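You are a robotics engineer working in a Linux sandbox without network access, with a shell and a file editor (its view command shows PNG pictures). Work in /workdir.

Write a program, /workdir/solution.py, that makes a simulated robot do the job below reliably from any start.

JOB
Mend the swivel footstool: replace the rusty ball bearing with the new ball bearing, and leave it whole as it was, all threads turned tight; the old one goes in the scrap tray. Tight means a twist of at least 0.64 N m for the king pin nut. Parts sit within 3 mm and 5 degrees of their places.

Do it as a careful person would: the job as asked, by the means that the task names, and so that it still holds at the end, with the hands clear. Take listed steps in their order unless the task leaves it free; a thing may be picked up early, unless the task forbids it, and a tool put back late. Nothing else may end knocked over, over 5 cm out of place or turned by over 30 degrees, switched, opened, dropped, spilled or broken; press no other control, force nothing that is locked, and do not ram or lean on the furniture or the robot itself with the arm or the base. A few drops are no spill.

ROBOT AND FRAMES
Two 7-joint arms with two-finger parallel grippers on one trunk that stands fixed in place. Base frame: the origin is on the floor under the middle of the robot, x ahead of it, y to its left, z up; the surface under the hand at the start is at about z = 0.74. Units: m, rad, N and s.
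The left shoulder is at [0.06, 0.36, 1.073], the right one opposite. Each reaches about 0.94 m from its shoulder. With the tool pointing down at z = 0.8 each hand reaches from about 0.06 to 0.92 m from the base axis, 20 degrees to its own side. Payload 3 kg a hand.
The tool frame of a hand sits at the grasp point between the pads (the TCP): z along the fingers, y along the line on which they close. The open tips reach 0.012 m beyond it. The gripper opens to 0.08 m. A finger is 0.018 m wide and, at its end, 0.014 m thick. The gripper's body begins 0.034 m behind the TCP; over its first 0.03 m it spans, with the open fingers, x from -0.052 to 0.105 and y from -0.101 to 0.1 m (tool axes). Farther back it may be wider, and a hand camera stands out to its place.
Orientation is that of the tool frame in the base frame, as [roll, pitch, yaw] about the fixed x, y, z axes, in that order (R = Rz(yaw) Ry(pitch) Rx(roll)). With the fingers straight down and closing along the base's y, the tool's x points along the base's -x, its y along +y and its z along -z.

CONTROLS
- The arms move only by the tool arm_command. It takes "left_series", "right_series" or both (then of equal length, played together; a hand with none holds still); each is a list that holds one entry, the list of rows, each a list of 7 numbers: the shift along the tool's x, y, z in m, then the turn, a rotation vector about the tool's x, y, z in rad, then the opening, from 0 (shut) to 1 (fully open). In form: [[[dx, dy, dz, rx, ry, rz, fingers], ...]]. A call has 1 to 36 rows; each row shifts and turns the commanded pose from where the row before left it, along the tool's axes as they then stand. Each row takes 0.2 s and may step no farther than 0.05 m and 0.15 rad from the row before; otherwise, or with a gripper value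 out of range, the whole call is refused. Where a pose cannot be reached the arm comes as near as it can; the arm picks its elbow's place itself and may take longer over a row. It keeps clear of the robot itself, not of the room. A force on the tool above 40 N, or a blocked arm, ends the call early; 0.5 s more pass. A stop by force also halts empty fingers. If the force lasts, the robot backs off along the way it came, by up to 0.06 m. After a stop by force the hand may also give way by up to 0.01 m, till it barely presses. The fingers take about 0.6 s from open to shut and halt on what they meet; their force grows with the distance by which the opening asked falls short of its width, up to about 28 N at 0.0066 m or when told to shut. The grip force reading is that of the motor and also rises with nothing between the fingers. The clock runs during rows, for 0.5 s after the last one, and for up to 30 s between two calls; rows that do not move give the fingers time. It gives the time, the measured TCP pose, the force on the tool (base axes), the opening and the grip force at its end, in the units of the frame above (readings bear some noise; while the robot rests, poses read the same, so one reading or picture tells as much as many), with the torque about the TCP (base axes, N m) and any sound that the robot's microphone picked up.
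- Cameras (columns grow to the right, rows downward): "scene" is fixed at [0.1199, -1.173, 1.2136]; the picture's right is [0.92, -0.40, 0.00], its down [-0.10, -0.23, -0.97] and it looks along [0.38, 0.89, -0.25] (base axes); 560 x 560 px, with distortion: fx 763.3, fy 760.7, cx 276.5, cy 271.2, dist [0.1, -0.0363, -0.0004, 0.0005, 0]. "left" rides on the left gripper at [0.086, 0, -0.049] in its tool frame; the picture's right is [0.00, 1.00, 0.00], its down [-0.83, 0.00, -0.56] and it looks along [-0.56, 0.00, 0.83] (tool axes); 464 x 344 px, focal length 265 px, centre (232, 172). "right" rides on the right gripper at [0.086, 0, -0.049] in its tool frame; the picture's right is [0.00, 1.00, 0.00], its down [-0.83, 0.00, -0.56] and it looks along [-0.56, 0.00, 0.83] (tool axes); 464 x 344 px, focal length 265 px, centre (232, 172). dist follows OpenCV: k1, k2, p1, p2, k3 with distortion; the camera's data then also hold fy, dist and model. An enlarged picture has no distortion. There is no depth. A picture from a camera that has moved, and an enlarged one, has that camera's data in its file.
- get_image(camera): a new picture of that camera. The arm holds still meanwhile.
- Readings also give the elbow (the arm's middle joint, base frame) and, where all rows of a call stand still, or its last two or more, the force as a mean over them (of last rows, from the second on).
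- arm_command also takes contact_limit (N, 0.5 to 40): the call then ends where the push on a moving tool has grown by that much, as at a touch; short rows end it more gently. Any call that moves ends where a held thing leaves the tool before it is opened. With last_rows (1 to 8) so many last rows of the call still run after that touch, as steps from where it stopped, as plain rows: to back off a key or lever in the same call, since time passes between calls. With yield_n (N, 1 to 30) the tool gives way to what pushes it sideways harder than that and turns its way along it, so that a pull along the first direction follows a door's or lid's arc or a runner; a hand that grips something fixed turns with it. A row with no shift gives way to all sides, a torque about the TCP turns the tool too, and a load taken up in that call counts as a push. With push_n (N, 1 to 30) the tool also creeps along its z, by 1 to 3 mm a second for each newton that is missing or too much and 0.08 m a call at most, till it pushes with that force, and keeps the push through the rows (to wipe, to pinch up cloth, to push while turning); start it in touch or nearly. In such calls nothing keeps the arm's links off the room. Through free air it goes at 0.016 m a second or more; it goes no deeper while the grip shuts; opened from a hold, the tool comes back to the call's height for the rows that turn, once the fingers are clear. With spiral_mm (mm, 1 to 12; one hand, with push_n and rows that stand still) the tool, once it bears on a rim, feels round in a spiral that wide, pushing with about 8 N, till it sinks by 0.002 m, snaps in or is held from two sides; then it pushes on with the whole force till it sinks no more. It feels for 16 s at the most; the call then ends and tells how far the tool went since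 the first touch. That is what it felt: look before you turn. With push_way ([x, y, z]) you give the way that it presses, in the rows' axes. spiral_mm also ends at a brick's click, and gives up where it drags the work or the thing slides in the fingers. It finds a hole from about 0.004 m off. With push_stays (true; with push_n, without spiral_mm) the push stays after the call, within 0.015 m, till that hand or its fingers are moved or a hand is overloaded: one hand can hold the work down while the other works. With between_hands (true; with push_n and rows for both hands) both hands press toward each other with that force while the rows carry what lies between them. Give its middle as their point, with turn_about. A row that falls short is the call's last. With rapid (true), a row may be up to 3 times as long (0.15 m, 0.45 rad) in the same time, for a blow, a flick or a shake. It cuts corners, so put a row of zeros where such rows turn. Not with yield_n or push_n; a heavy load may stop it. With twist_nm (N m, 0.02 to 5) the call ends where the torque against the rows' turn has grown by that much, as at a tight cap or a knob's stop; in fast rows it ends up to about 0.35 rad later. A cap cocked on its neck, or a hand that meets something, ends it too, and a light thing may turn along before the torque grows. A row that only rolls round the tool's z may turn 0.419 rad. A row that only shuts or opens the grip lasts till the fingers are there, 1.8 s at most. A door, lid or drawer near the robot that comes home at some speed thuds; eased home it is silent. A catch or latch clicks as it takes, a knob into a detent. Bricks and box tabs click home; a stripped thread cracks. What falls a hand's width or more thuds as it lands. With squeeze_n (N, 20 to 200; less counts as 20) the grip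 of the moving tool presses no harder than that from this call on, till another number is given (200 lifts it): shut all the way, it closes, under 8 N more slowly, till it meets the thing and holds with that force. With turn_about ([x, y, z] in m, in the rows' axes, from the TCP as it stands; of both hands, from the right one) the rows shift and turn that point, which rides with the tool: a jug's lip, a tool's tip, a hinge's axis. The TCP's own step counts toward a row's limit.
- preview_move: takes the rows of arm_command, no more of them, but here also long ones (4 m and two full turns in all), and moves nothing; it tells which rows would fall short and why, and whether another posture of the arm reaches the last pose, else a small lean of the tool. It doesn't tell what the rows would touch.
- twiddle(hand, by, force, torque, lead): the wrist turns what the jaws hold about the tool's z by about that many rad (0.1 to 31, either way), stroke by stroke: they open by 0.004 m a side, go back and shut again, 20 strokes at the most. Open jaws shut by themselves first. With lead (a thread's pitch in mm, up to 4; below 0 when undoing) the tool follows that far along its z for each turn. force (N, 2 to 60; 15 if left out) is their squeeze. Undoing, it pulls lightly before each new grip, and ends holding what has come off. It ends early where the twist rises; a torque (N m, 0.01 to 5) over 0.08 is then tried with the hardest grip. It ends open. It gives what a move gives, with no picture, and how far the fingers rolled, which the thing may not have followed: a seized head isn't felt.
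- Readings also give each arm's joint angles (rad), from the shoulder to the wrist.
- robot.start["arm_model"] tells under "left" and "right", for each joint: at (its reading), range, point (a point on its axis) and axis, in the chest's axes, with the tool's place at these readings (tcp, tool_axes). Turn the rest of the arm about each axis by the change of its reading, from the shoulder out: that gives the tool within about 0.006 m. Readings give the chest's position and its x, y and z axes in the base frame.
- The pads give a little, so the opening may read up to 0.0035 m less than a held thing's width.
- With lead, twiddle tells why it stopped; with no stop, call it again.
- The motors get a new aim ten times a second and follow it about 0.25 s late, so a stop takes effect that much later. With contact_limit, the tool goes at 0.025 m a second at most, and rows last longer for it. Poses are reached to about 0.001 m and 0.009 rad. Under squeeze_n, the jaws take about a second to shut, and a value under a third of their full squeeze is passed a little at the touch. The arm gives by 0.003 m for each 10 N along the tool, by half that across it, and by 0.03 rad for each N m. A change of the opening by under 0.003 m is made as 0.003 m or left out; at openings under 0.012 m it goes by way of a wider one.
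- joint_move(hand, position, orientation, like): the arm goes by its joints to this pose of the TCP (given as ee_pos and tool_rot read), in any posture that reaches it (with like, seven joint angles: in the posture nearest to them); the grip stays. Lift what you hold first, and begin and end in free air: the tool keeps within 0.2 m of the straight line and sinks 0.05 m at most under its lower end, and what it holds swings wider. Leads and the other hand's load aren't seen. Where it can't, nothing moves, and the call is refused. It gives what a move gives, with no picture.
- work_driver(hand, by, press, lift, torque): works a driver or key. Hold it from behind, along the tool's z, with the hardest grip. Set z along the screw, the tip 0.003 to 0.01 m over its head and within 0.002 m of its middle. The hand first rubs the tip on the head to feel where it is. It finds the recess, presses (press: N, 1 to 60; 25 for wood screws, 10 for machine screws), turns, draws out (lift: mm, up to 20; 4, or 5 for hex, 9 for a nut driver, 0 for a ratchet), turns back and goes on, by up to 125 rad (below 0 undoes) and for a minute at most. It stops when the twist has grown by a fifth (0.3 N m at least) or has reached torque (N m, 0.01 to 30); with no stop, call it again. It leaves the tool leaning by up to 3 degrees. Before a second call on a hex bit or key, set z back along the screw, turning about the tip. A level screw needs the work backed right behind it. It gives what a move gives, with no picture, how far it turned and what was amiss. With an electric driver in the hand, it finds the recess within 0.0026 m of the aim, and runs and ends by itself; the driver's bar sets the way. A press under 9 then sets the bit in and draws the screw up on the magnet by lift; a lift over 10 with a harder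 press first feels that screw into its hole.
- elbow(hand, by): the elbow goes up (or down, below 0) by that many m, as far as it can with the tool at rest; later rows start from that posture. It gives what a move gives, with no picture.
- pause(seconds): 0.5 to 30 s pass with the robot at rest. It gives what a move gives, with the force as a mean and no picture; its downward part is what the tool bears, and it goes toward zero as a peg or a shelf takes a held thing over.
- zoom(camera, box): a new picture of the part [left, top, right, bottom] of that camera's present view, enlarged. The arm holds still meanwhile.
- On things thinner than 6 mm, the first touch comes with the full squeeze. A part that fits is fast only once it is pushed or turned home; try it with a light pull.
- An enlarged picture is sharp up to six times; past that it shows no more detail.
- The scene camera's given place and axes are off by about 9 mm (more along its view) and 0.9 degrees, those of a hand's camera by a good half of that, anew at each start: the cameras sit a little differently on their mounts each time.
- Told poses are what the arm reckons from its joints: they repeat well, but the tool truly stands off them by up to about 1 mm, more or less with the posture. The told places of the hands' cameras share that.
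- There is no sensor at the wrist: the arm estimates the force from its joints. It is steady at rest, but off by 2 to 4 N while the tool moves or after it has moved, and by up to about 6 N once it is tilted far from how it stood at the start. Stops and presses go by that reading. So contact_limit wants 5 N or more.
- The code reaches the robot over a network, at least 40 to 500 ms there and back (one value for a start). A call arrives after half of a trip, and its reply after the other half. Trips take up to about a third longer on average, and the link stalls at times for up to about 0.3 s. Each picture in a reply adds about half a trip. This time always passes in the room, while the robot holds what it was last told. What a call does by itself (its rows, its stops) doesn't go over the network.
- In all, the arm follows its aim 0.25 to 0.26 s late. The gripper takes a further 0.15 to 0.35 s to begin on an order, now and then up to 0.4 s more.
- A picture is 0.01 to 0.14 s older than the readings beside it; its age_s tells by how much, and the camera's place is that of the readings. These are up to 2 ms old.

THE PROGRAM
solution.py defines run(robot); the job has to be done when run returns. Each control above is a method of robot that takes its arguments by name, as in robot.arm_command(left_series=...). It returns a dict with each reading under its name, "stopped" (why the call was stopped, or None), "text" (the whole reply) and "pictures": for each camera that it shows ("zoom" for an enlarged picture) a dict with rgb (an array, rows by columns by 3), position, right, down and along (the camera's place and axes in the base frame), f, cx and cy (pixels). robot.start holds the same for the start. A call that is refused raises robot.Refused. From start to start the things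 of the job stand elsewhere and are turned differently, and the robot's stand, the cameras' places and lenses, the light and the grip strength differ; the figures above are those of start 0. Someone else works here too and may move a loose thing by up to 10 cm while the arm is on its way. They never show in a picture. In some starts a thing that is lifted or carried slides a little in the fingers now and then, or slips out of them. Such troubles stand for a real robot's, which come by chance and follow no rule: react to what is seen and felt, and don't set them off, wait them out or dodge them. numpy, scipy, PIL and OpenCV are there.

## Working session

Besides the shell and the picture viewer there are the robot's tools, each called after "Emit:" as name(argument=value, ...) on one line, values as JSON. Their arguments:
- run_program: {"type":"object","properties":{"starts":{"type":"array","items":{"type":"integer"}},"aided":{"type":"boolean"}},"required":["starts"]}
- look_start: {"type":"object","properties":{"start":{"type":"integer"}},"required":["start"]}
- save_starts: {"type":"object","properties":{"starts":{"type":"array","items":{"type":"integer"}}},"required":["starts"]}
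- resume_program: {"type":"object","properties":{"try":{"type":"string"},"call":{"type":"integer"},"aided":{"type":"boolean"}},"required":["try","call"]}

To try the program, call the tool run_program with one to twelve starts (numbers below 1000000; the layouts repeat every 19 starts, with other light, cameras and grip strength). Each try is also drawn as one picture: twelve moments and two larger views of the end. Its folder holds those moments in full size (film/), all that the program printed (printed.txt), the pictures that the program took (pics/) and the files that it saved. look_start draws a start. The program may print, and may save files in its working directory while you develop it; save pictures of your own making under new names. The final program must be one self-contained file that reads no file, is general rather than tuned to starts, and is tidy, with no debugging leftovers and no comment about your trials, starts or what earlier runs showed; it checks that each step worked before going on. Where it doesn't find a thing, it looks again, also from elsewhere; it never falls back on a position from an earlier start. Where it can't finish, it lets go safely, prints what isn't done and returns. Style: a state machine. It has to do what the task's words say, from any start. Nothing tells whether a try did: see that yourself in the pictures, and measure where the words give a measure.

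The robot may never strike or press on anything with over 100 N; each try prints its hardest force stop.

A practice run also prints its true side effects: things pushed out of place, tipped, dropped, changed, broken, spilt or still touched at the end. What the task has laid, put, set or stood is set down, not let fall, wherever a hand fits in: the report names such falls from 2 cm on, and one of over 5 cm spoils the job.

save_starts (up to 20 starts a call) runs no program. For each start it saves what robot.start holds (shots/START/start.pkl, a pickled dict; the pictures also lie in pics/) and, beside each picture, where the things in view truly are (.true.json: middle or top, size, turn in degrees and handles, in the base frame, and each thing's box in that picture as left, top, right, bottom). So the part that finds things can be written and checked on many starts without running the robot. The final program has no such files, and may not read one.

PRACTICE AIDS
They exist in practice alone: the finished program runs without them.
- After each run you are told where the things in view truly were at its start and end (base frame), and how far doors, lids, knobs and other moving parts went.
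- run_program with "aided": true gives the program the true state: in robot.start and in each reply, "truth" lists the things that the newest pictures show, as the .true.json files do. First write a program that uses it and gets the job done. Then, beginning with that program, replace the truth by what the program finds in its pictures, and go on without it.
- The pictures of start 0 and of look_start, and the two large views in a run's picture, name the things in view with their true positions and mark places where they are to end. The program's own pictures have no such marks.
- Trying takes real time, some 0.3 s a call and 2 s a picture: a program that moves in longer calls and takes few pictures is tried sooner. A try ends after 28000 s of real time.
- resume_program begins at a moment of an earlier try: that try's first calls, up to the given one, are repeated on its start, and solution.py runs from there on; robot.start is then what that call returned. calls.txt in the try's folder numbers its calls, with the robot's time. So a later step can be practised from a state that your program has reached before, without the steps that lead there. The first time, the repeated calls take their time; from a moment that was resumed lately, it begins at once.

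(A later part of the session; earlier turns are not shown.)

Emit:
run_program(starts=[1001,1007,1008,1010,1002,1000,127,146,141,139,1011,1005], aided=true)

```text
start 1001: the program ran to its end; ended at 526 s after 314 calls; force stops 0; side effects: swivel spanner is still touched; picture: runs/054_start1001/film.png
truly, at the start (base frame, m): footstool base middle [0.584, 0.256, 0.812], turned -39.0 degrees; new ball bearing middle [0.701, -0.005, 0.745], turned -67.0 degrees; bearing ring middle [0.584, 0.256, 0.862], turned -39.0 degrees; seat cross middle [0.584, 0.256, 0.871], turned -39.0 degrees; round wooden seat middle [0.584, 0.256, 0.886], turned -39.0 degrees; swivel scrap top [0.661, -0.246, 0.744], turned -98.0 degrees; leaflet middle [0.874, -0.224, 0.873], turned -92.0 degrees; scrap tray middle [0.661, -0.246, 0.752], turned -98.0 degrees; spanner middle [0.487, -0.126, 0.745], turned -80.0 degrees
truly, at the end (base frame, m): footstool base middle [0.558, 0.272, 0.812], turned -23.0 degrees; new ball bearing middle [0.701, -0.005, 0.745], turned -67.0 degrees; bearing ring middle [0.557, 0.273, 0.862], turned -20.0 degrees; seat cross middle [0.557, 0.272, 0.871], turned -22.0 degrees; round wooden seat middle [0.416, 0.59, 0.763], turned 33.0 degrees; king pin nut middle [0.558, 0.272, 0.88], turned 21.0 degrees; swivel scrap top [0.661, -0.246, 0.744], turned -98.0 degrees; spanner middle [0.535, 0.395, 0.913], turned -83.0 degrees

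start 1007: the program ran to its end; ended at 381 s after 184 calls; force stops 0; side effects: swivel spanner is still touched; picture: runs/054_start1007/film.png
truly, at the start (base frame, m): footstool base middle [0.582, 0.16, 0.812], turned -78.0 degrees; new ball bearing middle [0.629, -0.108, 0.745], turned -116.0 degrees; bearing ring middle [0.582, 0.16, 0.862], turned -78.0 degrees; seat cross middle [0.582, 0.16, 0.871], turned -78.0 degrees; round wooden seat middle [0.582, 0.16, 0.886], turned -78.0 degrees; rusty ball bearing middle [0.582, 0.16, 0.853], turned -78.0 degrees; swivel scrap top [0.64, -0.254, 0.744], turned -83.0 degrees; leaflet middle [0.823, -0.259, 0.873], turned -89.0 degrees; scrap tray middle [0.64, -0.254, 0.752], turned -83.0 degrees; spanner middle [0.495, -0.21, 0.745], turned -111.0 degrees
truly, at the end (base frame, m): footstool base middle [0.58, 0.164, 0.812], turned -76.0 degrees; new ball bearing middle [0.629, -0.108, 0.745], turned -116.0 degrees; bearing ring middle [0.58, 0.164, 0.862], turned -66.0 degrees; seat cross middle [0.579, 0.164, 0.871], turned -43.0 degrees; round wooden seat middle [0.445, 0.53, 0.763], turned 24.0 degrees; king pin nut middle [0.58, 0.164, 0.88], turned -37.0 degrees; rusty ball bearing middle [0.58, 0.164, 0.853], turned -72.0 degrees; swivel scrap top [0.64, -0.254, 0.744], turned -83.0 degrees; spanner middle [0.554, 0.285, 0.913], turned -81.0 degrees; scrap tray middle [0.64, -0.254, 0.752], turned -83.0 degrees

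start 1008: the program ran to its end; ended at 372 s after 190 calls; force stops 0; side effects: swivel spanner is still touched; picture: runs/054_start1008/film.png
truly, at the start (base frame, m): footstool base middle [0.572, 0.247, 0.812], turned 5.0 degrees; new ball bearing middle [0.743, 0.01, 0.745], turned -92.0 degrees; bearing ring middle [0.572, 0.247, 0.862], turned 5.0 degrees; seat cross middle [0.572, 0.247, 0.871], turned 5.0 degrees; round wooden seat middle [0.572, 0.247, 0.886], turned 5.0 degrees; swivel scrap top [0.715, -0.127, 0.744], turned -86.0 degrees; spanner middle [0.587, -0.032, 0.745], turned -85.0 degrees; scrap tray middle [0.715, -0.127, 0.752], turned -86.0 degrees; leaflet middle [0.893, -0.044, 0.873], turned -87.0 degrees
truly, at the end (base frame, m): footstool base middle [0.572, 0.247, 0.812], turned 5.0 degrees; new ball bearing middle [0.743, 0.01, 0.745], turned -92.0 degrees; bearing ring middle [0.572, 0.247, 0.862], turned -4.0 degrees; seat cross middle [0.572, 0.248, 0.871], turned -39.0 degrees; round wooden seat middle [0.415, 0.589, 0.763], turned 33.0 degrees; king pin nut middle [0.572, 0.247, 0.88], turned 46.0 degrees; swivel scrap top [0.715, -0.127, 0.744], turned -86.0 degrees; spanner middle [0.623, 0.36, 0.914], turned -118.0 degrees; scrap tray middle [0.715, -0.127, 0.752], turned -86.0 degrees

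start 1010: the program ran to its end; ended at 239 s after 158 calls; force stops 0; side effects: swivel spanner is still touched; picture: runs/054_start1010/film.png
truly, at the start (base frame, m): footstool base middle [0.606, 0.281, 0.812], turned -8.0 degrees; new ball bearing middle [0.717, 0.013, 0.745], turned -103.0 degrees; seat cross middle [0.606, 0.281, 0.871], turned -8.0 degrees; round wooden seat middle [0.606, 0.281, 0.886], turned -8.0 degrees; king pin nut middle [0.606, 0.281, 0.88], turned -8.0 degrees; swivel scrap top [0.711, -0.14, 0.744], turned -92.0 degrees; spanner middle [0.587, -0.025, 0.745], turned -109.0 degrees
truly, at the end (base frame, m): footstool base middle [0.606, 0.282, 0.812], turned -8.0 degrees; new ball bearing middle [0.717, 0.013, 0.745], turned -103.0 degrees; bearing ring middle [0.606, 0.282, 0.862], turned -13.0 degrees; seat cross middle [0.606, 0.282, 0.871], turned -39.0 degrees; round wooden seat middle [0.401, 0.605, 0.763], turned 36.0 degrees; king pin nut middle [0.606, 0.282, 0.88], turned 34.0 degrees; swivel scrap top [0.711, -0.14, 0.744], turned -92.0 degrees; spanner middle [0.557, 0.395, 0.912], turned -70.0 degrees; scrap tray middle [0.711, -0.14, 0.752], turned -92.0 degrees

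start 1002: the program ran to its end; ended at 448 s after 294 calls; force stops 0; side effects: swivel spanner is still touched; picture: runs/054_start1002/film.png
truly, at the start (base frame, m): footstool base middle [0.685, 0.153, 0.812], turned -62.0 degrees; new ball bearing middle [0.613, -0.14, 0.745], turned -52.0 degrees; seat cross middle [0.685, 0.153, 0.871], turned -62.0 degrees; round wooden seat middle [0.685, 0.153, 0.886], turned -62.0 degrees; king pin nut middle [0.685, 0.153, 0.88], turned -62.0 degrees; swivel scrap top [0.691, -0.266, 0.744], turned -106.0 degrees; spanner middle [0.528, -0.183, 0.745], turned -88.0 degrees
truly, at the end (base frame, m): footstool base middle [0.676, 0.163, 0.812], turned -55.0 degrees; new ball bearing middle [0.613, -0.14, 0.745], turned -52.0 degrees; bearing ring middle [0.676, 0.164, 0.862], turned -52.0 degrees; seat cross middle [0.675, 0.164, 0.871], turned -44.0 degrees; round wooden seat middle [0.474, 0.454, 0.763], turned 14.0 degrees; king pin nut middle [0.676, 0.163, 0.88], turned 12.0 degrees; swivel scrap top [0.691, -0.266, 0.744], turned -106.0 degrees; spanner middle [0.673, 0.288, 0.912], turned -93.0 degrees; scrap tray middle [0.691, -0.266, 0.752], turned -106.0 degrees

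start 1000: the program ran to its end; ended at 268 s after 155 calls; force stops 0; side effects: swivel spanner is still touched; picture: runs/054_start1000/film.png
truly, at the start (base frame, m): footstool base middle [0.683, 0.345, 0.812], turned -93.0 degrees; new ball bearing middle [0.755, 0.023, 0.745], turned -76.0 degrees; seat cross middle [0.683, 0.345, 0.871], turned -93.0 degrees; round wooden seat middle [0.683, 0.345, 0.886], turned -93.0 degrees; king pin nut middle [0.683, 0.345, 0.88], turned -93.0 degrees; swivel scrap top [0.737, -0.114, 0.744], turned -110.0 degrees; spanner middle [0.59, 0.031, 0.745], turned -106.0 degrees
truly, at the end (base frame, m): footstool base middle [0.682, 0.345, 0.812], turned -93.0 degrees; new ball bearing middle [0.755, 0.023, 0.745], turned -76.0 degrees; bearing ring middle [0.682, 0.345, 0.862], turned -101.0 degrees; seat cross middle [0.682, 0.345, 0.871], turned -130.0 degrees; round wooden seat middle [0.43, 0.59, 0.763], turned -148.0 degrees; king pin nut middle [0.682, 0.345, 0.88], turned -50.0 degrees; swivel scrap top [0.737, -0.114, 0.744], turned -110.0 degrees; spanner middle [0.684, 0.468, 0.915], turned -94.0 degrees; scrap tray middle [0.737, -0.114, 0.752], turned -110.0 degrees

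start 127: the program ran to its end; ended at 432 s after 258 calls; force stops 0; side effects: swivel spanner is still touched; picture: runs/054_start127/film.png
truly, at the start (base frame, m): footstool base middle [0.584, 0.256, 0.812], turned -39.0 degrees; new ball bearing middle [0.701, -0.005, 0.745], turned -67.0 degrees; seat cross middle [0.584, 0.256, 0.871], turned -39.0 degrees; round wooden seat middle [0.584, 0.256, 0.886], turned -39.0 degrees; swivel scrap top [0.661, -0.246, 0.744], turned -98.0 degrees; spanner middle [0.487, -0.126, 0.745], turned -80.0 degrees
truly, at the end (base frame, m): footstool base middle [0.57, 0.266, 0.812], turned -30.0 degrees; new ball bearing middle [0.701, -0.005, 0.745], turned -67.0 degrees; bearing ring middle [0.57, 0.266, 0.862], turned -28.0 degrees; seat cross middle [0.569, 0.266, 0.871], turned -29.0 degrees; round wooden seat middle [0.415, 0.59, 0.763], turned 33.0 degrees; king pin nut middle [0.57, 0.266, 0.88], turned 14.0 degrees; swivel scrap top [0.661, -0.246, 0.744], turned -98.0 degrees; spanner middle [0.563, 0.389, 0.913], turned -90.0 degrees

start 146: the program ran to its end; ended at 321 s after 180 calls; force stops 0; side effects: swivel spanner is still touched; picture: runs/054_start146/film.png
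truly, at the start (base frame, m): footstool base middle [0.584, 0.255, 0.812], turned -39.0 degrees; new ball bearing middle [0.701, -0.005, 0.745], turned -67.0 degrees; bearing ring middle [0.584, 0.255, 0.862], turned -39.0 degrees; seat cross middle [0.584, 0.255, 0.871], turned -39.0 degrees; round wooden seat middle [0.584, 0.255, 0.886], turned -39.0 degrees; rusty ball bearing middle [0.584, 0.255, 0.853], turned -39.0 degrees; swivel scrap top [0.661, -0.247, 0.744], turned -98.0 degrees; spanner middle [0.487, -0.126, 0.745], turned -80.0 degrees
truly, at the end (base frame, m): footstool base middle [0.578, 0.259, 0.812], turned -36.0 degrees; new ball bearing middle [0.701, -0.005, 0.745], turned -67.0 degrees; bearing ring middle [0.578, 0.259, 0.862], turned -34.0 degrees; seat cross middle [0.578, 0.259, 0.871], turned -35.0 degrees; round wooden seat middle [0.415, 0.591, 0.763], turned 33.0 degrees; king pin nut middle [0.578, 0.259, 0.88], turned 3.0 degrees; rusty ball bearing middle [0.578, 0.259, 0.853], turned -34.0 degrees; swivel scrap top [0.661, -0.247, 0.744], turned -98.0 degrees; spanner middle [0.595, 0.382, 0.912], turned -101.0 degrees

start 141: the program ran to its end; ended at 338 s after 225 calls; force stops 0; side effects: swivel spanner is still touched; picture: runs/054_start141/film.png
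truly, at the start (base frame, m): footstool base middle [0.589, 0.23, 0.812], turned -43.0 degrees; new ball bearing middle [0.599, -0.097, 0.745], turned -106.0 degrees; seat cross middle [0.589, 0.23, 0.871], turned -43.0 degrees; round wooden seat middle [0.589, 0.23, 0.886], turned -43.0 degrees; king pin nut middle [0.589, 0.23, 0.88], turned -43.0 degrees; swivel scrap top [0.645, -0.206, 0.744], turned -90.0 degrees; spanner middle [0.507, -0.103, 0.745], turned -81.0 degrees; scrap tray middle [0.645, -0.206, 0.752], turned -90.0 degrees
truly, at the end (base frame, m): footstool base middle [0.579, 0.237, 0.812], turned -37.0 degrees; new ball bearing middle [0.599, -0.097, 0.745], turned -106.0 degrees; bearing ring middle [0.579, 0.237, 0.862], turned -35.0 degrees; seat cross middle [0.578, 0.238, 0.871], turned -34.0 degrees; round wooden seat middle [0.43, 0.561, 0.763], turned 28.0 degrees; king pin nut middle [0.579, 0.237, 0.88], turned 11.0 degrees; swivel scrap top [0.645, -0.206, 0.744], turned -90.0 degrees; spanner middle [0.579, 0.362, 0.914], turned -94.0 degrees; scrap tray middle [0.645, -0.206, 0.752], turned -90.0 degrees

start 139: the program ran to its end; ended at 464 s after 303 calls; force stops 0; side effects: swivel spanner is still touched; picture: runs/054_start139/film.png
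truly, at the start (base frame, m): footstool base middle [0.579, 0.332, 0.812], turned -44.0 degrees; new ball bearing middle [0.632, 0.056, 0.745], turned -81.0 degrees; seat cross middle [0.579, 0.332, 0.871], turned -44.0 degrees; round wooden seat middle [0.579, 0.332, 0.886], turned -44.0 degrees; swivel scrap top [0.64, -0.137, 0.744], turned -97.0 degrees; spanner middle [0.51, -0.008, 0.745], turned -79.0 degrees; scrap tray middle [0.64, -0.137, 0.752], turned -97.0 degrees
truly, at the end (base frame, m): footstool base middle [0.568, 0.341, 0.812], turned -37.0 degrees; new ball bearing middle [0.632, 0.056, 0.745], turned -81.0 degrees; bearing ring middle [0.568, 0.341, 0.862], turned -33.0 degrees; seat cross middle [0.567, 0.341, 0.871], turned -27.0 degrees; round wooden seat middle [0.415, 0.59, 0.763], turned 32.0 degrees; king pin nut middle [0.568, 0.341, 0.88], turned 28.0 degrees; swivel scrap top [0.64, -0.137, 0.744], turned -97.0 degrees; spanner middle [0.531, 0.458, 0.912], turned -77.0 degrees; scrap tray middle [0.64, -0.137, 0.752], turned -97.0 degrees

start 1011: the program ran to its end; ended at 354 s after 187 calls; force stops 0; side effects: swivel spanner is still touched; picture: runs/054_start1011/film.png
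truly, at the start (base frame, m): footstool base middle [0.677, 0.19, 0.812], turned -85.0 degrees; new ball bearing middle [0.762, -0.062, 0.745], turned -79.0 degrees; bearing ring middle [0.677, 0.19, 0.862], turned -85.0 degrees; seat cross middle [0.677, 0.19, 0.871], turned -85.0 degrees; round wooden seat middle [0.677, 0.19, 0.886], turned -85.0 degrees; king pin nut middle [0.677, 0.19, 0.88], turned -85.0 degrees; rusty ball bearing middle [0.677, 0.19, 0.853], turned -85.0 degrees; swivel scrap top [0.794, -0.293, 0.744], turned -103.0 degrees; spanner middle [0.609, -0.216, 0.745], turned -56.0 degrees
truly, at the end (base frame, m): footstool base middle [0.676, 0.191, 0.812], turned -84.0 degrees; new ball bearing middle [0.762, -0.062, 0.745], turned -79.0 degrees; bearing ring middle [0.676, 0.192, 0.862], turned -73.0 degrees; seat cross middle [0.676, 0.192, 0.871], turned -46.0 degrees; round wooden seat middle [0.46, 0.5, 0.763], turned 19.0 degrees; king pin nut middle [0.676, 0.191, 0.88], turned -43.0 degrees; rusty ball bearing middle [0.676, 0.192, 0.853], turned -79.0 degrees; swivel scrap top [0.794, -0.293, 0.744], turned -103.0 degrees; spanner middle [0.664, 0.315, 0.914], turned -88.0 degrees

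start 1005: the program ran to its end; ended at 434 s after 235 calls; force stops 0; side effects: swivel spanner is still touched; picture: runs/054_start1005/film.png
truly, at the start (base frame, m): footstool base middle [0.719, 0.366, 0.812], turned -68.0 degrees; new ball bearing middle [0.792, 0.119, 0.745], turned -115.0 degrees; seat cross middle [0.719, 0.366, 0.871], turned -68.0 degrees; round wooden seat middle [0.719, 0.366, 0.886], turned -68.0 degrees; swivel scrap top [0.726, -0.06, 0.744], turned -87.0 degrees; spanner middle [0.602, 0.021, 0.745], turned -102.0 degrees; scrap tray middle [0.726, -0.06, 0.752], turned -87.0 degrees
truly, at the end (base frame, m): footstool base middle [0.714, 0.375, 0.812], turned -63.0 degrees; new ball bearing middle [0.792, 0.119, 0.745], turned -115.0 degrees; bearing ring middle [0.714, 0.376, 0.862], turned -56.0 degrees; seat cross middle [0.714, 0.376, 0.871], turned -36.0 degrees; round wooden seat middle [0.475, 0.605, 0.763], turned 31.0 degrees; king pin nut middle [0.714, 0.375, 0.88], turned -17.0 degrees; swivel scrap top [0.726, -0.06, 0.744], turned -87.0 degrees; spanner middle [0.649, 0.48, 0.913], turned -62.0 degrees; scrap tray middle [0.726, -0.06, 0.752], turned -87.0 degrees
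```

```bash
cd /workdir; for d in runs/054_start*; do echo == $d; grep -a -E "strokes|twists|slid|TRUTH|SETBACK|BINDS" $d/log.txt | awk '/strokes/{s=$0; next} /twists/{print s} {print}' | sed 's/tilt [0-9]*//g; s/TRUE//g' | cut -c1-220 | head -30; done | cut -c7- | head -210
```

```text
s/054_start1000
 p31 grip seat (-0.4 -0.1 8.4|179.6° t0.3) q0.55 slide [-0.  -0.5 -0.1] -0.1° w 0.0298 (430 590 802 -148.0° )
 p44 grip spanner (-81.9 -3.1 -6.6|179.1° t1.0) q0.92 slide [-0.2 -2.2  0. ] 0.8° w 0.017 (590 30 929 -106.0° )
 p46 grip spanner (-81.9 -3.2 -6.8|179.0° t0.8) q0.85 slide [ 0.  -0.2  0. ] -0.1° w 0.017 (763 427 898 -138.0° )
 p47 grip spanner (-82.0 -2.9 -6.5|178.7° t1.1) q0.94 slide [-0.1 -0.1  0. ] 0.2° w 0.017 (750 408 883 -137.0° )
 p47 TRUTH base (683 345 812 -93.0° ) nut (683 345 880 -93.0° ) cross (683 345 871 -131.0° )
 p45 strokes [(55, 22), (-5, 45)] failed 1
 p47 twists [ 0.    0.83  1.43  1.27  1.12  0.98  0.88  0.57  0.56  0.16  0.09  0.12  0.01  0.04 -0.  ] to 45.0° right [ 0.  -2.5 30.1] widths [0.  0.4 0.4 0.4 0.4 0.4 0.  0.  0.  0.  0.  0.  0.  0. ]
 p48 grip spanner (-81.6 -3.4 -7.1|178.9° t0.6) q0.87 slide [ 0.3 -0.4  0. ] -0.2° w 0.017 (688 437 884 -94.0° )
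 p48 TRUTH base (682 345 812 -93.0° ) nut (682 345 880 -50.0° ) cross (682 345 872 -130.0° )
 p48 slid [-0.84  1.59]
s/054_start1001
 p31 grip seat (-0.1 0.1 8.3|0.4° t0.2) q0.58 slide [-0.1  0.5 -0.1] -0.2° w 0.0299 (415 589 802 33.0° )
 p44 grip spanner (-82.6 -3.5 -6.8|179.4° t0.8) q0.82 slide [ 0.  -2.3  0. ] 0.9° w 0.0174 (468 9 785 -137.0° )
 p47 grip spanner (-82.5 -2.8 -6.3|179.7° t1.2) q0.85 slide [ 0.4 -0.8 -0. ] 1.4° w 0.0174 (466 12 930 -136.0° )
 p49 grip spanner (-82.4 -2.9 -6.6|179.2° t1.0) q0.90 slide [ 0.1 -0.7  0. ] -0.2° w 0.0174 (673 328 899 -144.0° )
 p50 grip spanner (-82.6 -3.0 -5.9|178.8° t1.5) q0.92 slide [-0.1 -0.7  0. ] 0.5° w 0.0174 (658 312 883 -143.0° )
 p50 TRUTH base (584 256 812 -39.0° ) nut (584 256 880 -39.0° ) cross (584 256 871 -40.0° )
 p48 strokes [(48, 18), (-12, 45)] failed 1
 p50 twists [0.   0.55 1.03 1.16 1.13] to 13.8° right [-0.5 -1.  33.4] widths [0.2 0.6 1.3 2. ]
 p51 grip spanner (-81.2 -2.8 -7.6|178.7° t0.4) q0.93 slide [ 1.1 -0.8  0. ] -0.7° w 0.0176 (650 319 887 -141.0° )
 p51 TRUTH base (579 260 812 -36.0° ) nut (579 260 880 -35.0° ) cross (579 260 871 -37.0° )
 p51 slid [-4.4   5.89]
 p52 grip spanner (-81.2 -3.0 -7.7|178.8° t0.5) q0.85 slide [ 1.1 -0.8  0. ] -0.8° w 0.0176 (670 344 929 -141.0° )
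 p54 grip spanner (-81.3 -3.0 -7.7|178.3° t0.6) q0.92 slide [-0.  -0.7  0. ] -0.0° w 0.0176 (661 340 898 -139.0° )
 p55 grip spanner (-81.3 -3.6 -7.6|177.9° t0.4) q0.90 slide [-0.  -1.1  0. ] 0.1° w 0.0176 (647 324 884 -138.0° )
 p55 TRUTH base (579 260 812 -36.0° ) nut (579 260 880 -35.0° ) cross (579 260 871 -37.0° )
 p53 strokes [(47, 14), (-13, 45)] failed 3
 p55 twists [0.   0.97 1.02 1.16 1.09 1.18] to 17.2° right [-1.3 -0.1 32.3] widths [0.  0.4 1.1 1.5 2.2]
 p56 grip spanner (-80.3 -2.5 -8.2|177.9° t0.5) q0.94 slide [ 1.  -0.1  0. ] -0.4° w 0.0176 (634 334 885 -133.0° )
 p56 TRUTH base (570 265 812 -31.0° ) nut (570 265 880 -28.0° ) cross (571 265 871 -33.0° )
 p56 slid [-7.27  6.81]
 p57 grip spanner (-80.3 -2.6 -8.4|178.0° t0.6) q0.82 slide [0.9 0.  0. ] -0.5° w 0.0176 (650 361 931 -134.0° )
 p59 grip spanner (-80.3 -2.7 -8.3|178.1° t0.6) q0.92 slide [-0. -0.  0.] 0.0° w 0.0176 (642 355 897 -132.0° )
 p60 grip spanner (-80.4 -3.4 -8.1|178.2° t0.3) q0.95 slide [-0.  -0.5  0. ] 0.2° w 0.0176 (630 336 883 -131.0° )
 p60 TRUTH base (570 265 812 -31.0° ) nut (570 265 880 -28.0° ) cross (571 265 871 -32.0° )
 p58 strokes [(-12, 45)] failed 4
 p60 twists [0.   0.92 1.19 1.18 1.14 0.97] to 17.2° right [-0.7 -0.7 31.6] widths [0.  0.7 1.1 1.5 2. ]
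 p61 grip spanner (-80.1 -2.0 -8.1|177.9° t0.6) q0.94 slide [0.2 0.5 0. ] 0.1° w 0.0176 (615 347 884 -126.0° )
 p61 TRUTH base (561 270 812 -25.0° ) nut (561 270 880 -21.0° ) cross (562 270 871 -27.0° )
 p61 slid [-8.72  7.17]
 p62 grip spanner (-80.2 -2.6 -8.2|178.0° t0.6) q0.91 slide [ 0.1 -0.   0. ] 0.1° w 0.0176 (627 376 931 -125.0° )
s/054_start1002
 p31 grip seat (0.0 -0.0 9.4|-0.2° t0.4) q0.65 slide [ 0.3 -0.1  0.1] -0.0° w 0.0297 (475 456 803 13.0° )
 p44 grip spanner (-81.8 -2.6 -6.2|179.4° t1.0) q0.95 slide [ 0.2 -1.8 -0. ] 0.6° w 0.0171 (469 0 785 163.0° )
 p47 grip spanner (-81.9 -2.9 -4.8|180.0° t1.9) q0.94 slide [ 0.1 -0.8  0. ] 1.5° w 0.0171 (470 2 929 163.0° )
 p49 grip spanner (-81.8 -2.8 -5.1|179.3° t1.6) q0.84 slide [ 0.1 -0.8  0. ] -0.3° w 0.0171 (795 184 898 -168.0° )
 p50 grip spanner (-81.9 -2.5 -4.7|178.9° t1.9) q0.97 slide [-0.  -0.2  0. ] 0.3° w 0.0171 (774 174 883 -167.0° )
 p50 TRUTH base (683 153 812 -62.0° ) nut (683 153 880 -62.0° ) cross (683 153 871 -51.0° )
 p48 strokes [(35, 34), (-25, 45)] failed 1
 p50 twists [0.   0.34 1.14 1.2  1.1 ] to 13.8° right [ 2.   2.7 31.2] widths [0.4 0.7 1.4 1.8]
 p51 grip spanner (-81.5 -2.5 -5.3|179.7° t1.5) q0.92 slide [0.3 0.9 0. ] -0.1° w 0.0175 (769 184 885 -164.0° )
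 p51 TRUTH base (680 157 812 -59.0° ) nut (680 157 880 -58.0° ) cross (680 157 871 -48.0° )
 p51 slid [-3.16  5.38]
 p52 grip spanner (-81.3 -2.8 -5.0|179.2° t1.7) q0.90 slide [ 0.5 -0.1  0. ] 0.1° w 0.0175 (797 200 929 -164.0° )
 p54 grip spanner (-81.3 -2.8 -5.0|179.0° t1.6) q0.84 slide [ 0.  -0.3  0. ] -0.0° w 0.0175 (788 197 899 -163.0° )
 p55 grip spanner (-81.5 -2.4 -4.6|178.6° t2.0) q0.97 slide [-0.2 -0.2  0. ] 0.3° w 0.0175 (769 186 883 -162.0° )
 p55 TRUTH base (680 157 812 -59.0° ) nut (680 157 880 -58.0° ) cross (681 158 871 -48.0° )
 p53 strokes [(35, 29), (-25, 45)] failed 3
 p55 twists [0.   0.81 1.14 0.94 1.32] to 13.8° right [ 2.5  0.9 32.2] widths [0.  0.3 1.  1.7]
 p56 grip spanner (-80.5 -2.3 -5.4|178.7° t1.4) q0.96 slide [0.8 0.  0. ] -0.3° w 0.0175 (764 195 885 -160.0° )
 p56 TRUTH base (677 162 812 -57.0° ) nut (677 162 880 -54.0° ) cross (677 162 871 -45.0° )
 p56 slid [-2.33  5.43]
 p57 grip spanner (-80.3 -2.4 -5.6|179.0° t1.2) q0.95 slide [1.  0.4 0. ] -0.5° w 0.0175 (791 212 930 -160.0° )
 p59 grip spanner (-80.5 -2.4 -5.3|178.8° t1.4) q0.94 slide [-0.1 -0.4  0. ] 0.3° w 0.0175 (689 275 898 -99.0° )
 p60 grip spanner (-80.6 -3.2 -5.2|178.8° t1.6) q0.94 slide [-0.1 -0.8  0. ] 0.1° w 0.0175 (688 254 883 -97.0° )
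 p60 TRUTH base (677 162 812 -57.0° ) nut (677 162 880 -54.0° ) cross (677 162 871 -46.0° )
 p58 strokes [(35, 25), (-25, 45)] failed 4
 p60 twists [0.   1.13 1.21 1.46 1.13 1.14 0.64 0.53 0.59] to 25.2° right [-2.9 -4.9 32.6] widths [0.  0.  0.3 0.3 0.  0.  0.  0. ]
 p61 grip spanner (-80.1 -2.5 -4.2|178.6° t2.2) q0.94 slide [ 0.4 -0.2  0. ] 0.8° w 0.0175 (654 254 883 -77.0° )
 p61 TRUTH base (676 163 812 -55.0° ) nut (676 163 880 -32.0° ) cross (675 164 872 -43.0° )
 p61 slid [-2.73  3.13]
 p62 grip spanner (-80.0 -2.6 -3.9|179.0° t2.4) q0.93 slide [ 0.6  0.1 -0. ] 1.0° w 0.0175 (638 282 928 -76.0° )
s/054_start1005
 p31 grip seat (-0.3 0.3 8.7|-0.2° t0.1) q0.65 slide [0.3 0.5 0.2] -0.1° w 0.0299 (476 605 803 31.0° )
 p44 grip spanner (-82.9 -3.3 -6.5|-179.6° t0.9) q0.85 slide [-0.1 -1.3  0. ] 0.9° w 0.0173 (603 20 929 -102.0° )
 p46 grip spanner (-82.9 -3.4 -6.5|-179.6° t1.1) q0.86 slide [ 0.  -0.2  0. ] -0.0° w 0.0173 (833 386 898 -174.0° )
 p47 grip spanner (-83.0 -3.0 -5.7|-179.5° t1.9) q0.97 slide [-0.1  0.4  0. ] 0.5° w 0.0173 (811 377 882 -174.0° )
 p47 TRUTH base (719 366 812 -68.0° ) nut (719 366 880 -68.0° ) cross (719 366 871 -43.0° )
 p45 strokes [(20, 45), (-40, 45)] failed 1
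 p47 twists [0.   0.31 1.32 1.33 1.33 1.64] to 17.2° right [ 1.8 -1.  31.4] widths [0.  0.4 1.2 1.4 2.1]
 p48 grip spanner (-81.6 -2.5 -6.1|-179.4° t1.8) q0.95 slide [1.3 1.1 0. ] 0.3° w 0.0173 (807 389 884 -169.0° )
 p48 TRUTH base (716 371 812 -66.0° ) nut (716 371 880 -63.0° ) cross (716 371 871 -39.0° )
 p48 slid [-1.5   5.95]
 p49 grip spanner (-81.6 -2.7 -6.2|-179.8° t1.5) q0.87 slide [1.3 0.5 0. ] 0.2° w 0.0173 (837 403 930 -169.0° )
 p51 grip spanner (-81.6 -2.7 -6.4|179.9° t1.3) q0.83 slide [ 0.  -0.5  0. ] -0.1° w 0.0173 (828 400 898 -169.0° )
 p52 grip spanner (-81.7 -2.9 -6.0|179.8° t1.9) q0.97 slide [-0.1 -0.3  0. ] 0.3° w 0.0173 (807 390 882 -169.0° )
 p52 TRUTH base (716 371 812 -66.0° ) nut (716 371 880 -63.0° ) cross (716 372 871 -39.0° )
 p50 strokes [(21, 45), (-39, 45)] failed 3
 p52 twists [0.   0.35 1.19 1.16 1.04] to 13.8° right [ 2.8  3.6 33.3] widths [0.  0.6 1.2 1.7]
 p53 grip spanner (-80.7 -2.6 -6.2|-179.7° t1.8) q0.97 slide [0.9 0.6 0. ] 0.1° w 0.0173 (804 399 884 -166.0° )
 p53 TRUTH base (714 375 812 -63.0° ) nut (714 375 880 -60.0° ) cross (713 375 871 -37.0° )
 p53 slid [-1.91  4.81]
 p54 grip spanner (-80.6 -2.6 -6.4|179.2° t1.3) q0.81 slide [ 0.9 -0.9  0. ] -0.0° w 0.0173 (831 415 929 -165.0° )
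 p56 grip spanner (-80.8 -2.7 -6.2|179.0° t1.5) q0.96 slide [-0.1 -0.4  0. ] 0.2° w 0.0173 (737 487 898 -105.0° )
 p57 grip spanner (-81.1 -2.6 -5.1|178.8° t2.1) q0.96 slide [-0.3 -0.2  0. ] 0.8° w 0.0173 (736 465 883 -104.0° )
 p57 TRUTH base (714 375 812 -63.0° ) nut (714 375 880 -60.0° ) cross (714 375 871 -36.0° )
 p55 strokes [(22, 45), (-38, 45)] failed 4
 p57 twists [ 0.    0.89  1.5   1.44  1.16  0.8   0.69  0.34  0.08  0.24  0.2   0.08  0.42  0.19 -0.03] to 45.0° right [-1.  -6.8 32.7] widths [0.2 0.4 0.4 0.4 0.4 0.2 0.  0.  0.  0.  0.  0.  0.  0. ]
 p58 grip spanner (-81.0 -2.6 -5.0|178.8° t2.2) q0.94 slide [-0.2 -0.1  0. ] 0.8° w 0.0173 (669 457 884 -62.0° )
 p58 TRUTH base (714 375 812 -63.0° ) nut (714 375 880 -17.0° ) cross (713 375 872 -35.0° )
 p58 slid [-1.56  1.62]
s/054_start1007
 p31 grip seat (0.2 0.0 8.5|0.1° t0.1) q0.61 slide [ 0.4 -0.3 -0.5] -0.2° w 0.0298 (445 530 802 24.0° )
 p44 grip spanner (-82.6 -2.9 -6.3|179.9° t0.8) q0.93 slide [-0.1 -0.8  0. ] 0.8° w 0.0173 (440 13 783 -46.0° )
 p47 grip spanner (-81.8 -2.6 -5.3|179.5° t2.0) q0.93 slide [-0.1 -0.8  0. ] 2.1° w 0.0173 (439 14 930 -45.0° )
 p49 grip spanner (-81.6 -2.8 -5.5|179.5° t1.9) q0.86 slide [ 0.1 -0.2  0. ] -0.2° w 0.0173 (638 261 900 -123.0° )
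 p50 grip spanner (-81.5 -2.7 -5.3|179.4° t2.0) q0.84 slide [0.1 0.  0. ] 0.2° w 0.0173 (632 239 883 -123.0° )
 p50 TRUTH base (582 160 812 -78.0° ) nut (582 160 880 -78.0° ) cross (581 160 871 -46.0° )
 p48 strokes [(-46, 45), (14, 45)] failed 1
 p50 twists [0.   0.8  1.45 1.19 1.38 1.43 1.27 1.02 0.63 0.53 0.29 0.14 0.17 0.1  0.26] to 45.0° right [-3.1 -1.4 31.2] widths [0.  0.2 0.5 0.8 1.  0.8 0.5 0.2 0.2 0.2 0.1 0.1 0.1 0.1]
 p51 grip spanner (-80.1 -2.2 -4.3|179.5° t2.8) q0.95 slide [1.6 0.6 0. ] 0.9° w 0.0174 (566 256 884 -82.0° )
 p51 TRUTH base (580 164 812 -76.0° ) nut (580 164 880 -36.0° ) cross (579 164 872 -43.0° )
 p51 slid [-2.94  4.66]
s/054_start1008
 p31 grip seat (-0.9 0.1 7.5|0.4° t0.2) q0.67 slide [-0.2  0.6 -0.1] -0.2° w 0.0298 (416 589 803 33.0° )
 p44 grip spanner (-81.3 -3.1 -5.1|179.5° t1.4) q0.81 slide [-0.1 -2.   0. ] 1.0° w 0.017 (470 1 785 163.0° )
 p47 grip spanner (-82.2 -3.1 -6.2|179.7° t1.1) q0.87 slide [ 0.3 -1.2  0. ] 1.0° w 0.017 (471 2 927 164.0° )
 p49 grip spanner (-82.0 -3.3 -6.6|179.9° t1.0) q0.85 slide [ 0.1 -0.   0. ] -0.3° w 0.017 (679 292 898 -160.0° )
 p50 grip spanner (-82.1 -3.3 -6.2|179.9° t1.1) q0.95 slide [-0.1 -0.   0. ] 0.2° w 0.017 (660 278 883 -161.0° )
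 p50 TRUTH base (572 247 812 5.0° ) nut (572 247 880 5.0° ) cross (573 247 871 -40.0° )
 p48 strokes [(31, 34), (-29, 45)] failed 1
 p50 twists [0.   0.33 1.45 1.36 1.07 1.34 1.1  0.74 0.53 0.24 0.13 0.2  0.16 0.18 0.17] to 45.0° right [ 1.5 -1.1 31.9] widths [0.  0.4 0.4 0.7 0.7 0.4 0.4 0.4 0.4 0.4 0.  0.  0.  0. ]
 p51 grip spanner (-81.8 -3.1 -6.9|179.7° t1.0) q0.97 slide [ 0.1 -0.1  0. ] -0.2° w 0.017 (615 329 884 -118.0° )
 p51 TRUTH base (572 247 812 5.0° ) nut (572 247 880 46.0° ) cross (571 247 872 -39.0° )
 p51 slid [-0.26  1.8 ]
s/054_start1010
 p31 grip seat (-0.1 -0.1 8.7|-0.3° t0.2) q0.61 slide [-0.1  0.2  0.1] 0.1° w 0.03 (400 606 803 36.0° )
 p44 grip spanner (-82.0 -2.7 -6.3|179.9° t1.1) q0.88 slide [ 0.1 -0.4  0. ] 1.1° w 0.0173 (587 -25 929 -108.0° )
 p46 grip spanner (-81.9 -2.8 -6.5|179.5° t1.0) q0.97 slide [ 0.  -0.7  0. ] -0.2° w 0.0173 (645 390 898 -113.0° )
 p47 grip spanner (-82.0 -2.8 -6.4|179.0° t1.0) q0.97 slide [-0.  -0.6  0. ] 0.0° w 0.0173 (641 368 883 -113.0° )
 p47 TRUTH base (606 281 812 -8.0° ) nut (606 281 880 -8.0° ) cross (606 281 871 -40.0° )
 p45 strokes [(-42, 45), (18, 45)] failed 1
 p47 twists [0.   0.51 1.17 1.26 1.14 0.91 0.99 0.69 0.48 0.23 0.01 0.08 0.01 0.19 0.13] to 45.0° right [ 0.1 -1.7 31.9] widths [0.  0.  0.2 0.2 0.2 0.  0.  0.  0.  0.  0.  0.  0.  0. ]
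 p48 grip spanner (-82.0 -2.8 -5.5|179.3° t1.6) q0.91 slide [-0.  -0.3  0. ] 0.7° w 0.0173 (574 369 882 -70.0° )
 p48 TRUTH base (606 282 812 -8.0° ) nut (606 281 880 34.0° ) cross (605 281 872 -39.0° )
 p48 slid [-1.65  1.8 ]
s/054_start1011
 p31 grip seat (0.5 0.2 8.3|0.1° t0.3) q0.65 slide [ 0.5  0.4 -0.2] 0.2° w 0.03 (460 500 802 19.0° )
 p44 grip spanner (-81.7 -2.9 -7.7|179.6° t0.1) q0.95 slide [ 0.  -0.9  0. ] 0.0° w 0.0173 (471 6 785 -167.0° )
 p47 grip spanner (-82.3 -2.8 -6.3|179.7° t1.0) q0.92 slide [-0.3 -1.7  0. ] 1.0° w 0.0173 (470 7 930 -166.0° )
 p49 grip spanner (-82.3 -2.9 -6.2|179.5° t1.0) q0.89 slide [-0.  -0.4  0. ] 0.0° w 0.0173 (746 281 899 -131.0° )
 p50 grip spanner (-82.4 -2.8 -6.0|179.2° t1.2) q0.92 slide [-0.  -0.3  0. ] 0.1° w 0.0173 (736 261 883 -130.0° )
 p50 TRUTH base (677 190 812 -85.0° ) nut (677 190 880 -85.0° ) cross (677 190 871 -49.0° )
 p48 strokes [(-51, 45), (9, 45)] failed 1
 p50 twists [0.   0.67 1.23 1.43 1.55 1.08 1.02 0.8  0.69 0.53 0.41 0.37 0.45 0.42 0.36] to 45.0° right [-0.9 -3.3 30.3] widths [0.  0.5 0.7 0.7 0.7 0.7 0.5 0.2 0.2 0.  0.  0.  0.  0. ]
 p51 grip spanner (-81.9 -2.5 -5.7|179.9° t1.4) q0.95 slide [0.5 0.9 0. ] 0.4° w 0.0173 (672 285 884 -88.0° )
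 p51 TRUTH base (676 191 812 -84.0° ) nut (676 191 880 -43.0° ) cross (676 192 872 -46.0° )
 p51 slid [-1.64  3.67]
s/054_start127
 p31 grip seat (0.0 -0.0 7.9|0.6° t0.1) q0.65 slide [-0.1 -0.   0.1] 0.2° w 0.0299 (415 590 803 33.0° )
 p44 grip spanner (-81.8 -4.0 -5.5|180.0° t0.5) q0.93 slide [-0.1 -2.3  0. ] 0.5° w 0.0175 (485 5 785 -168.0° )
 p47 grip spanner (-81.8 -3.0 -4.8|179.9° t1.1) q0.86 slide [ 0.  -1.4  0. ] 1.1° w 0.0173 (485 7 928 -167.0° )
 p49 grip spanner (-81.8 -3.1 -5.0|180.0° t1.1) q0.87 slide [-0.   0.1  0. ] -0.2° w 0.0173 (671 329 898 -144.0° )
 p50 grip spanner (-81.9 -2.8 -4.8|179.8° t1.3) q0.95 slide [-0.1  0.1  0. ] 0.1° w 0.0173 (658 311 884 -144.0° )
 p50 TRUTH base (584 256 812 -39.0° ) nut (584 256 880 -39.0° ) cross (584 256 871 -40.0° )
 p48 strokes [(47, 18), (-13, 45)] failed 1
 p50 twists [0.   0.42 1.17 1.23 1.18] to 13.8° right [-1.7 -1.2 32.4] widths [0.2 0.6 1.2 1.7]
 p51 grip spanner (-81.4 -2.7 -5.9|179.6° t0.7) q0.94 slide [ 0.4 -0.2  0. ] -0.7° w 0.0175 (651 319 886 -141.0° )
 p51 TRUTH base (580 259 812 -36.0° ) nut (580 259 880 -35.0° ) cross (579 259 871 -37.0° )
 p51 slid [-3.45  4.66]
 p52 grip spanner (-81.4 -2.9 -5.9|179.2° t0.7) q0.93 slide [ 0.4 -0.9  0. ] -0.7° w 0.0175 (669 344 929 -141.0° )
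 p54 grip spanner (-81.5 -2.9 -5.9|179.0° t0.9) q0.90 slide [-0.1 -0.2  0. ] 0.0° w 0.0175 (663 338 898 -139.0° )
 p55 grip spanner (-81.6 -2.6 -5.5|178.8° t0.9) q0.97 slide [-0. -0.  0.] 0.3° w 0.0175 (650 320 882 -139.0° )
 p55 TRUTH base (580 259 812 -36.0° ) nut (580 259 880 -35.0° ) cross (580 260 871 -37.0° )
 p53 strokes [(48, 14), (-12, 45)] failed 3
 p55 twists [0.   0.73 1.07 0.99 0.93 1.14] to 17.2° right [-5.   0.5 31.7] widths [0.2 0.7 1.  1.5 1.9]
 p56 grip spanner (-80.4 -2.1 -6.2|178.8° t1.0) q0.86 slide [1.  0.4 0. ] -0.2° w 0.0175 (638 332 883 -134.0° )
 p56 TRUTH base (575 264 812 -33.0° ) nut (575 264 880 -28.0° ) cross (574 264 871 -33.0° )
 p56 slid [-4.52  5.8 ]
 p57 grip spanner (-80.4 -2.4 -6.3|178.5° t1.1) q0.86 slide [ 1.1 -0.3  0. ] -0.3° w 0.0175 (653 360 928 -133.0° )
 p59 grip spanner (-80.5 -2.5 -6.2|178.1° t1.2) q0.91 slide [-0.  -0.7  0. ] 0.1° w 0.0175 (646 353 898 -132.0° )
 p60 grip spanner (-80.5 -3.4 -5.9|178.3° t1.1) q0.86 slide [-0.  -0.6  0. ] 0.2° w 0.0175 (633 335 883 -130.0° )
 p60 TRUTH base (574 263 812 -33.0° ) nut (574 263 880 -28.0° ) cross (574 264 871 -33.0° )
 p58 strokes [(-9, 45)] failed 4
 p60 twists [0.   1.1  1.2  1.26 1.19 1.13 0.83 0.52 0.29 0.2  0.17 0.12 0.1  0.2  0.26] to 45.0° right [-4.6 -2.9 34.1] widths [0.2 0.5 1.  1.4 1.  0.9 0.7 0.5 0.4 0.2 0.2 0.2 0.2 0.2]
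 p61 grip spanner (-79.8 -2.3 -5.6|178.2° t1.3) q0.93 slide [0.7 0.5 0. ] 0.4° w 0.0177 (569 359 884 -90.0° )
 p61 TRUTH base (570 266 812 -30.0° ) nut (570 266 880 14.0° ) cross (569 266 872 -29.0° )
 p61 slid [-5.36  3.52]
s/054_start139
 p31 grip seat (-1.0 0.0 8.4|0.1° t0.1) q0.59 slide [-0.1  0.  -0.3] -0.1° w 0.0298 (414 591 802 33.0° )
 p44 grip spanner (-82.1 -3.6 -7.2|179.7° t0.3) q0.90 slide [-0.4 -2.   0. ] 0.4° w 0.0174 (469 2 785 163.0° )
 p47 grip spanner (-82.7 -3.1 -6.3|-179.6° t1.0) q0.94 slide [-0.1 -0.9  0. ] 0.9° w 0.0174 (469 3 928 164.0° )
 p49 grip spanner (-82.6 -3.1 -6.6|-179.8° t0.7) q0.89 slide [ 0.1 -0.2  0. ] -0.2° w 0.0174 (674 395 899 -150.0° )
 p50 grip spanner (-82.7 -3.2 -6.3|-179.4° t0.9) q0.92 slide [-0.1  0.3  0. ] 0.2° w 0.0174 (658 380 883 -150.0° )
 p50 TRUTH base (579 332 812 -44.0° ) nut (579 332 880 -44.0° ) cross (579 332 871 -37.0° )
 p48 strokes [(39, 34), (-21, 45)] failed 1
 p50 twists [0.   0.24 1.25 0.93 1.15 1.35 1.4 ] to 20.6° right [ 0.8  2.5 30.7] widths [0.  0.  0.3 0.6 1.2 1.5]
 p51 grip spanner (-81.4 -2.2 -6.9|-179.8° t0.5) q0.96 slide [ 1.2  0.8 -0. ] -0.2° w 0.0174 (644 397 885 -140.0° )
 p51 TRUTH base (573 337 812 -40.0° ) nut (573 337 880 -35.0° ) cross (573 337 871 -33.0° )
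 p51 slid [-4.15  5.65]
 p52 grip spanner (-81.2 -2.7 -7.1|180.0° t0.3) q0.95 slide [ 1.4 -0.   0. ] -0.4° w 0.0174 (663 423 929 -140.0° )
 p54 grip spanner (-81.3 -2.8 -7.1|179.5° t0.3) q0.95 slide [-0.  -0.7  0. ] -0.0° w 0.0174 (656 415 898 -140.0° )
 p55 grip spanner (-81.6 -2.8 -6.4|179.1° t0.8) q0.97 slide [-0.2 -0.6  0. ] 0.5° w 0.0174 (643 398 883 -139.0° )
 p55 TRUTH base (573 337 812 -40.0° ) nut (573 337 880 -35.0° ) cross (573 337 871 -32.0° )
 p53 strokes [(44, 23), (-16, 45)] failed 3
 p55 twists [0.   0.63 1.3  1.09 1.1 ] to 13.8° right [-1.   2.2 32.3] widths [0.  0.3 0.6 1.5]
 p56 grip spanner (-80.5 -2.5 -6.9|179.0° t0.5) q0.98 slide [ 0.8 -0.5  0. ] 0.2° w 0.0174 (634 406 884 -136.0° )
 p56 TRUTH base (568 341 812 -37.0° ) nut (568 341 880 -30.0° ) cross (567 341 871 -29.0° )
 p56 slid [-4.71  5.26]
 p57 grip spanner (-80.3 -2.8 -7.1|179.1° t0.3) q0.94 slide [ 1.  -0.6  0. ] 0.0° w 0.0174 (651 433 931 -136.0° )
 p59 grip spanner (-80.5 -2.8 -6.8|179.2° t0.7) q0.92 slide [-0.1  0.   0. ] 0.2° w 0.0174 (532 450 898 -75.0° )
 p60 grip spanner (-80.6 -2.7 -6.6|179.0° t0.8) q0.87 slide [-0.1 -0.2  0. ] 0.1° w 0.0174 (543 430 882 -75.0° )
 p60 TRUTH base (568 341 812 -37.0° ) nut (568 341 880 -30.0° ) cross (568 341 871 -28.0° )
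 p58 strokes [(44, 20), (-16, 45)] failed 4
 p60 twists [0.   0.61 1.04 1.3  1.16 0.86 0.44] to 19.8° right [-4.8 -9.4 32.1] widths [0.  0.3 0.3 0.  0.  0. ]
 p61 grip spanner (-80.4 -2.4 -5.9|179.0° t1.2) q0.86 slide [0.2 0.2 0. ] 0.6° w 0.0174 (520 420 882 -59.0° )
 p61 TRUTH base (568 341 812 -37.0° ) nut (568 341 880 -14.0° ) cross (567 341 872 -28.0° )
 p61 slid [-1.09  1.13]
 p62 grip spanner (-80.4 -2.8 -5.8|179.8° t1.5) q0.96 slide [ 0.2  0.9 -0. ] 0.7° w 0.0174 (498 443 928 -59.0° )
```

```bash
cd /workdir; ls; md5sum solution.py /tmp/solution_053_final.py; diff -r src /tmp/src_052 && echo same; wc -l src/*.py; cat build.sh
```

```text
__pycache__
build.sh
dev
last.sh
mont.py
pic.py
pics
resume.sh
runs
shots
solution.py
src
start0
007e3bf1fe1b707b7d50ce069579adbe  solution.py
99067d52f7b95471bdea7d592b7d8a5e  /tmp/solution_053_final.py
same
    87 src/p0_head.py
   216 src/p1_shapes.py
   236 src/p2_vision.py
   229 src/p3_arm.py
    72 src/p4_table.py
   796 src/p5_bench.py
   766 src/p6_job.py
  2402 total
#!/bin/bash
# ./build.sh [extra]  -> development build; ./build.sh final -> clean build
cd /workdir
if [ "$1" = final ]; then cat src/p[0-9]*.py | grep -v '#dbg$' > solution.py
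else cat src/p[0-9]*.py dev/dbg.py $1 > solution.py; fi
python3 -m py_compile solution.py
```

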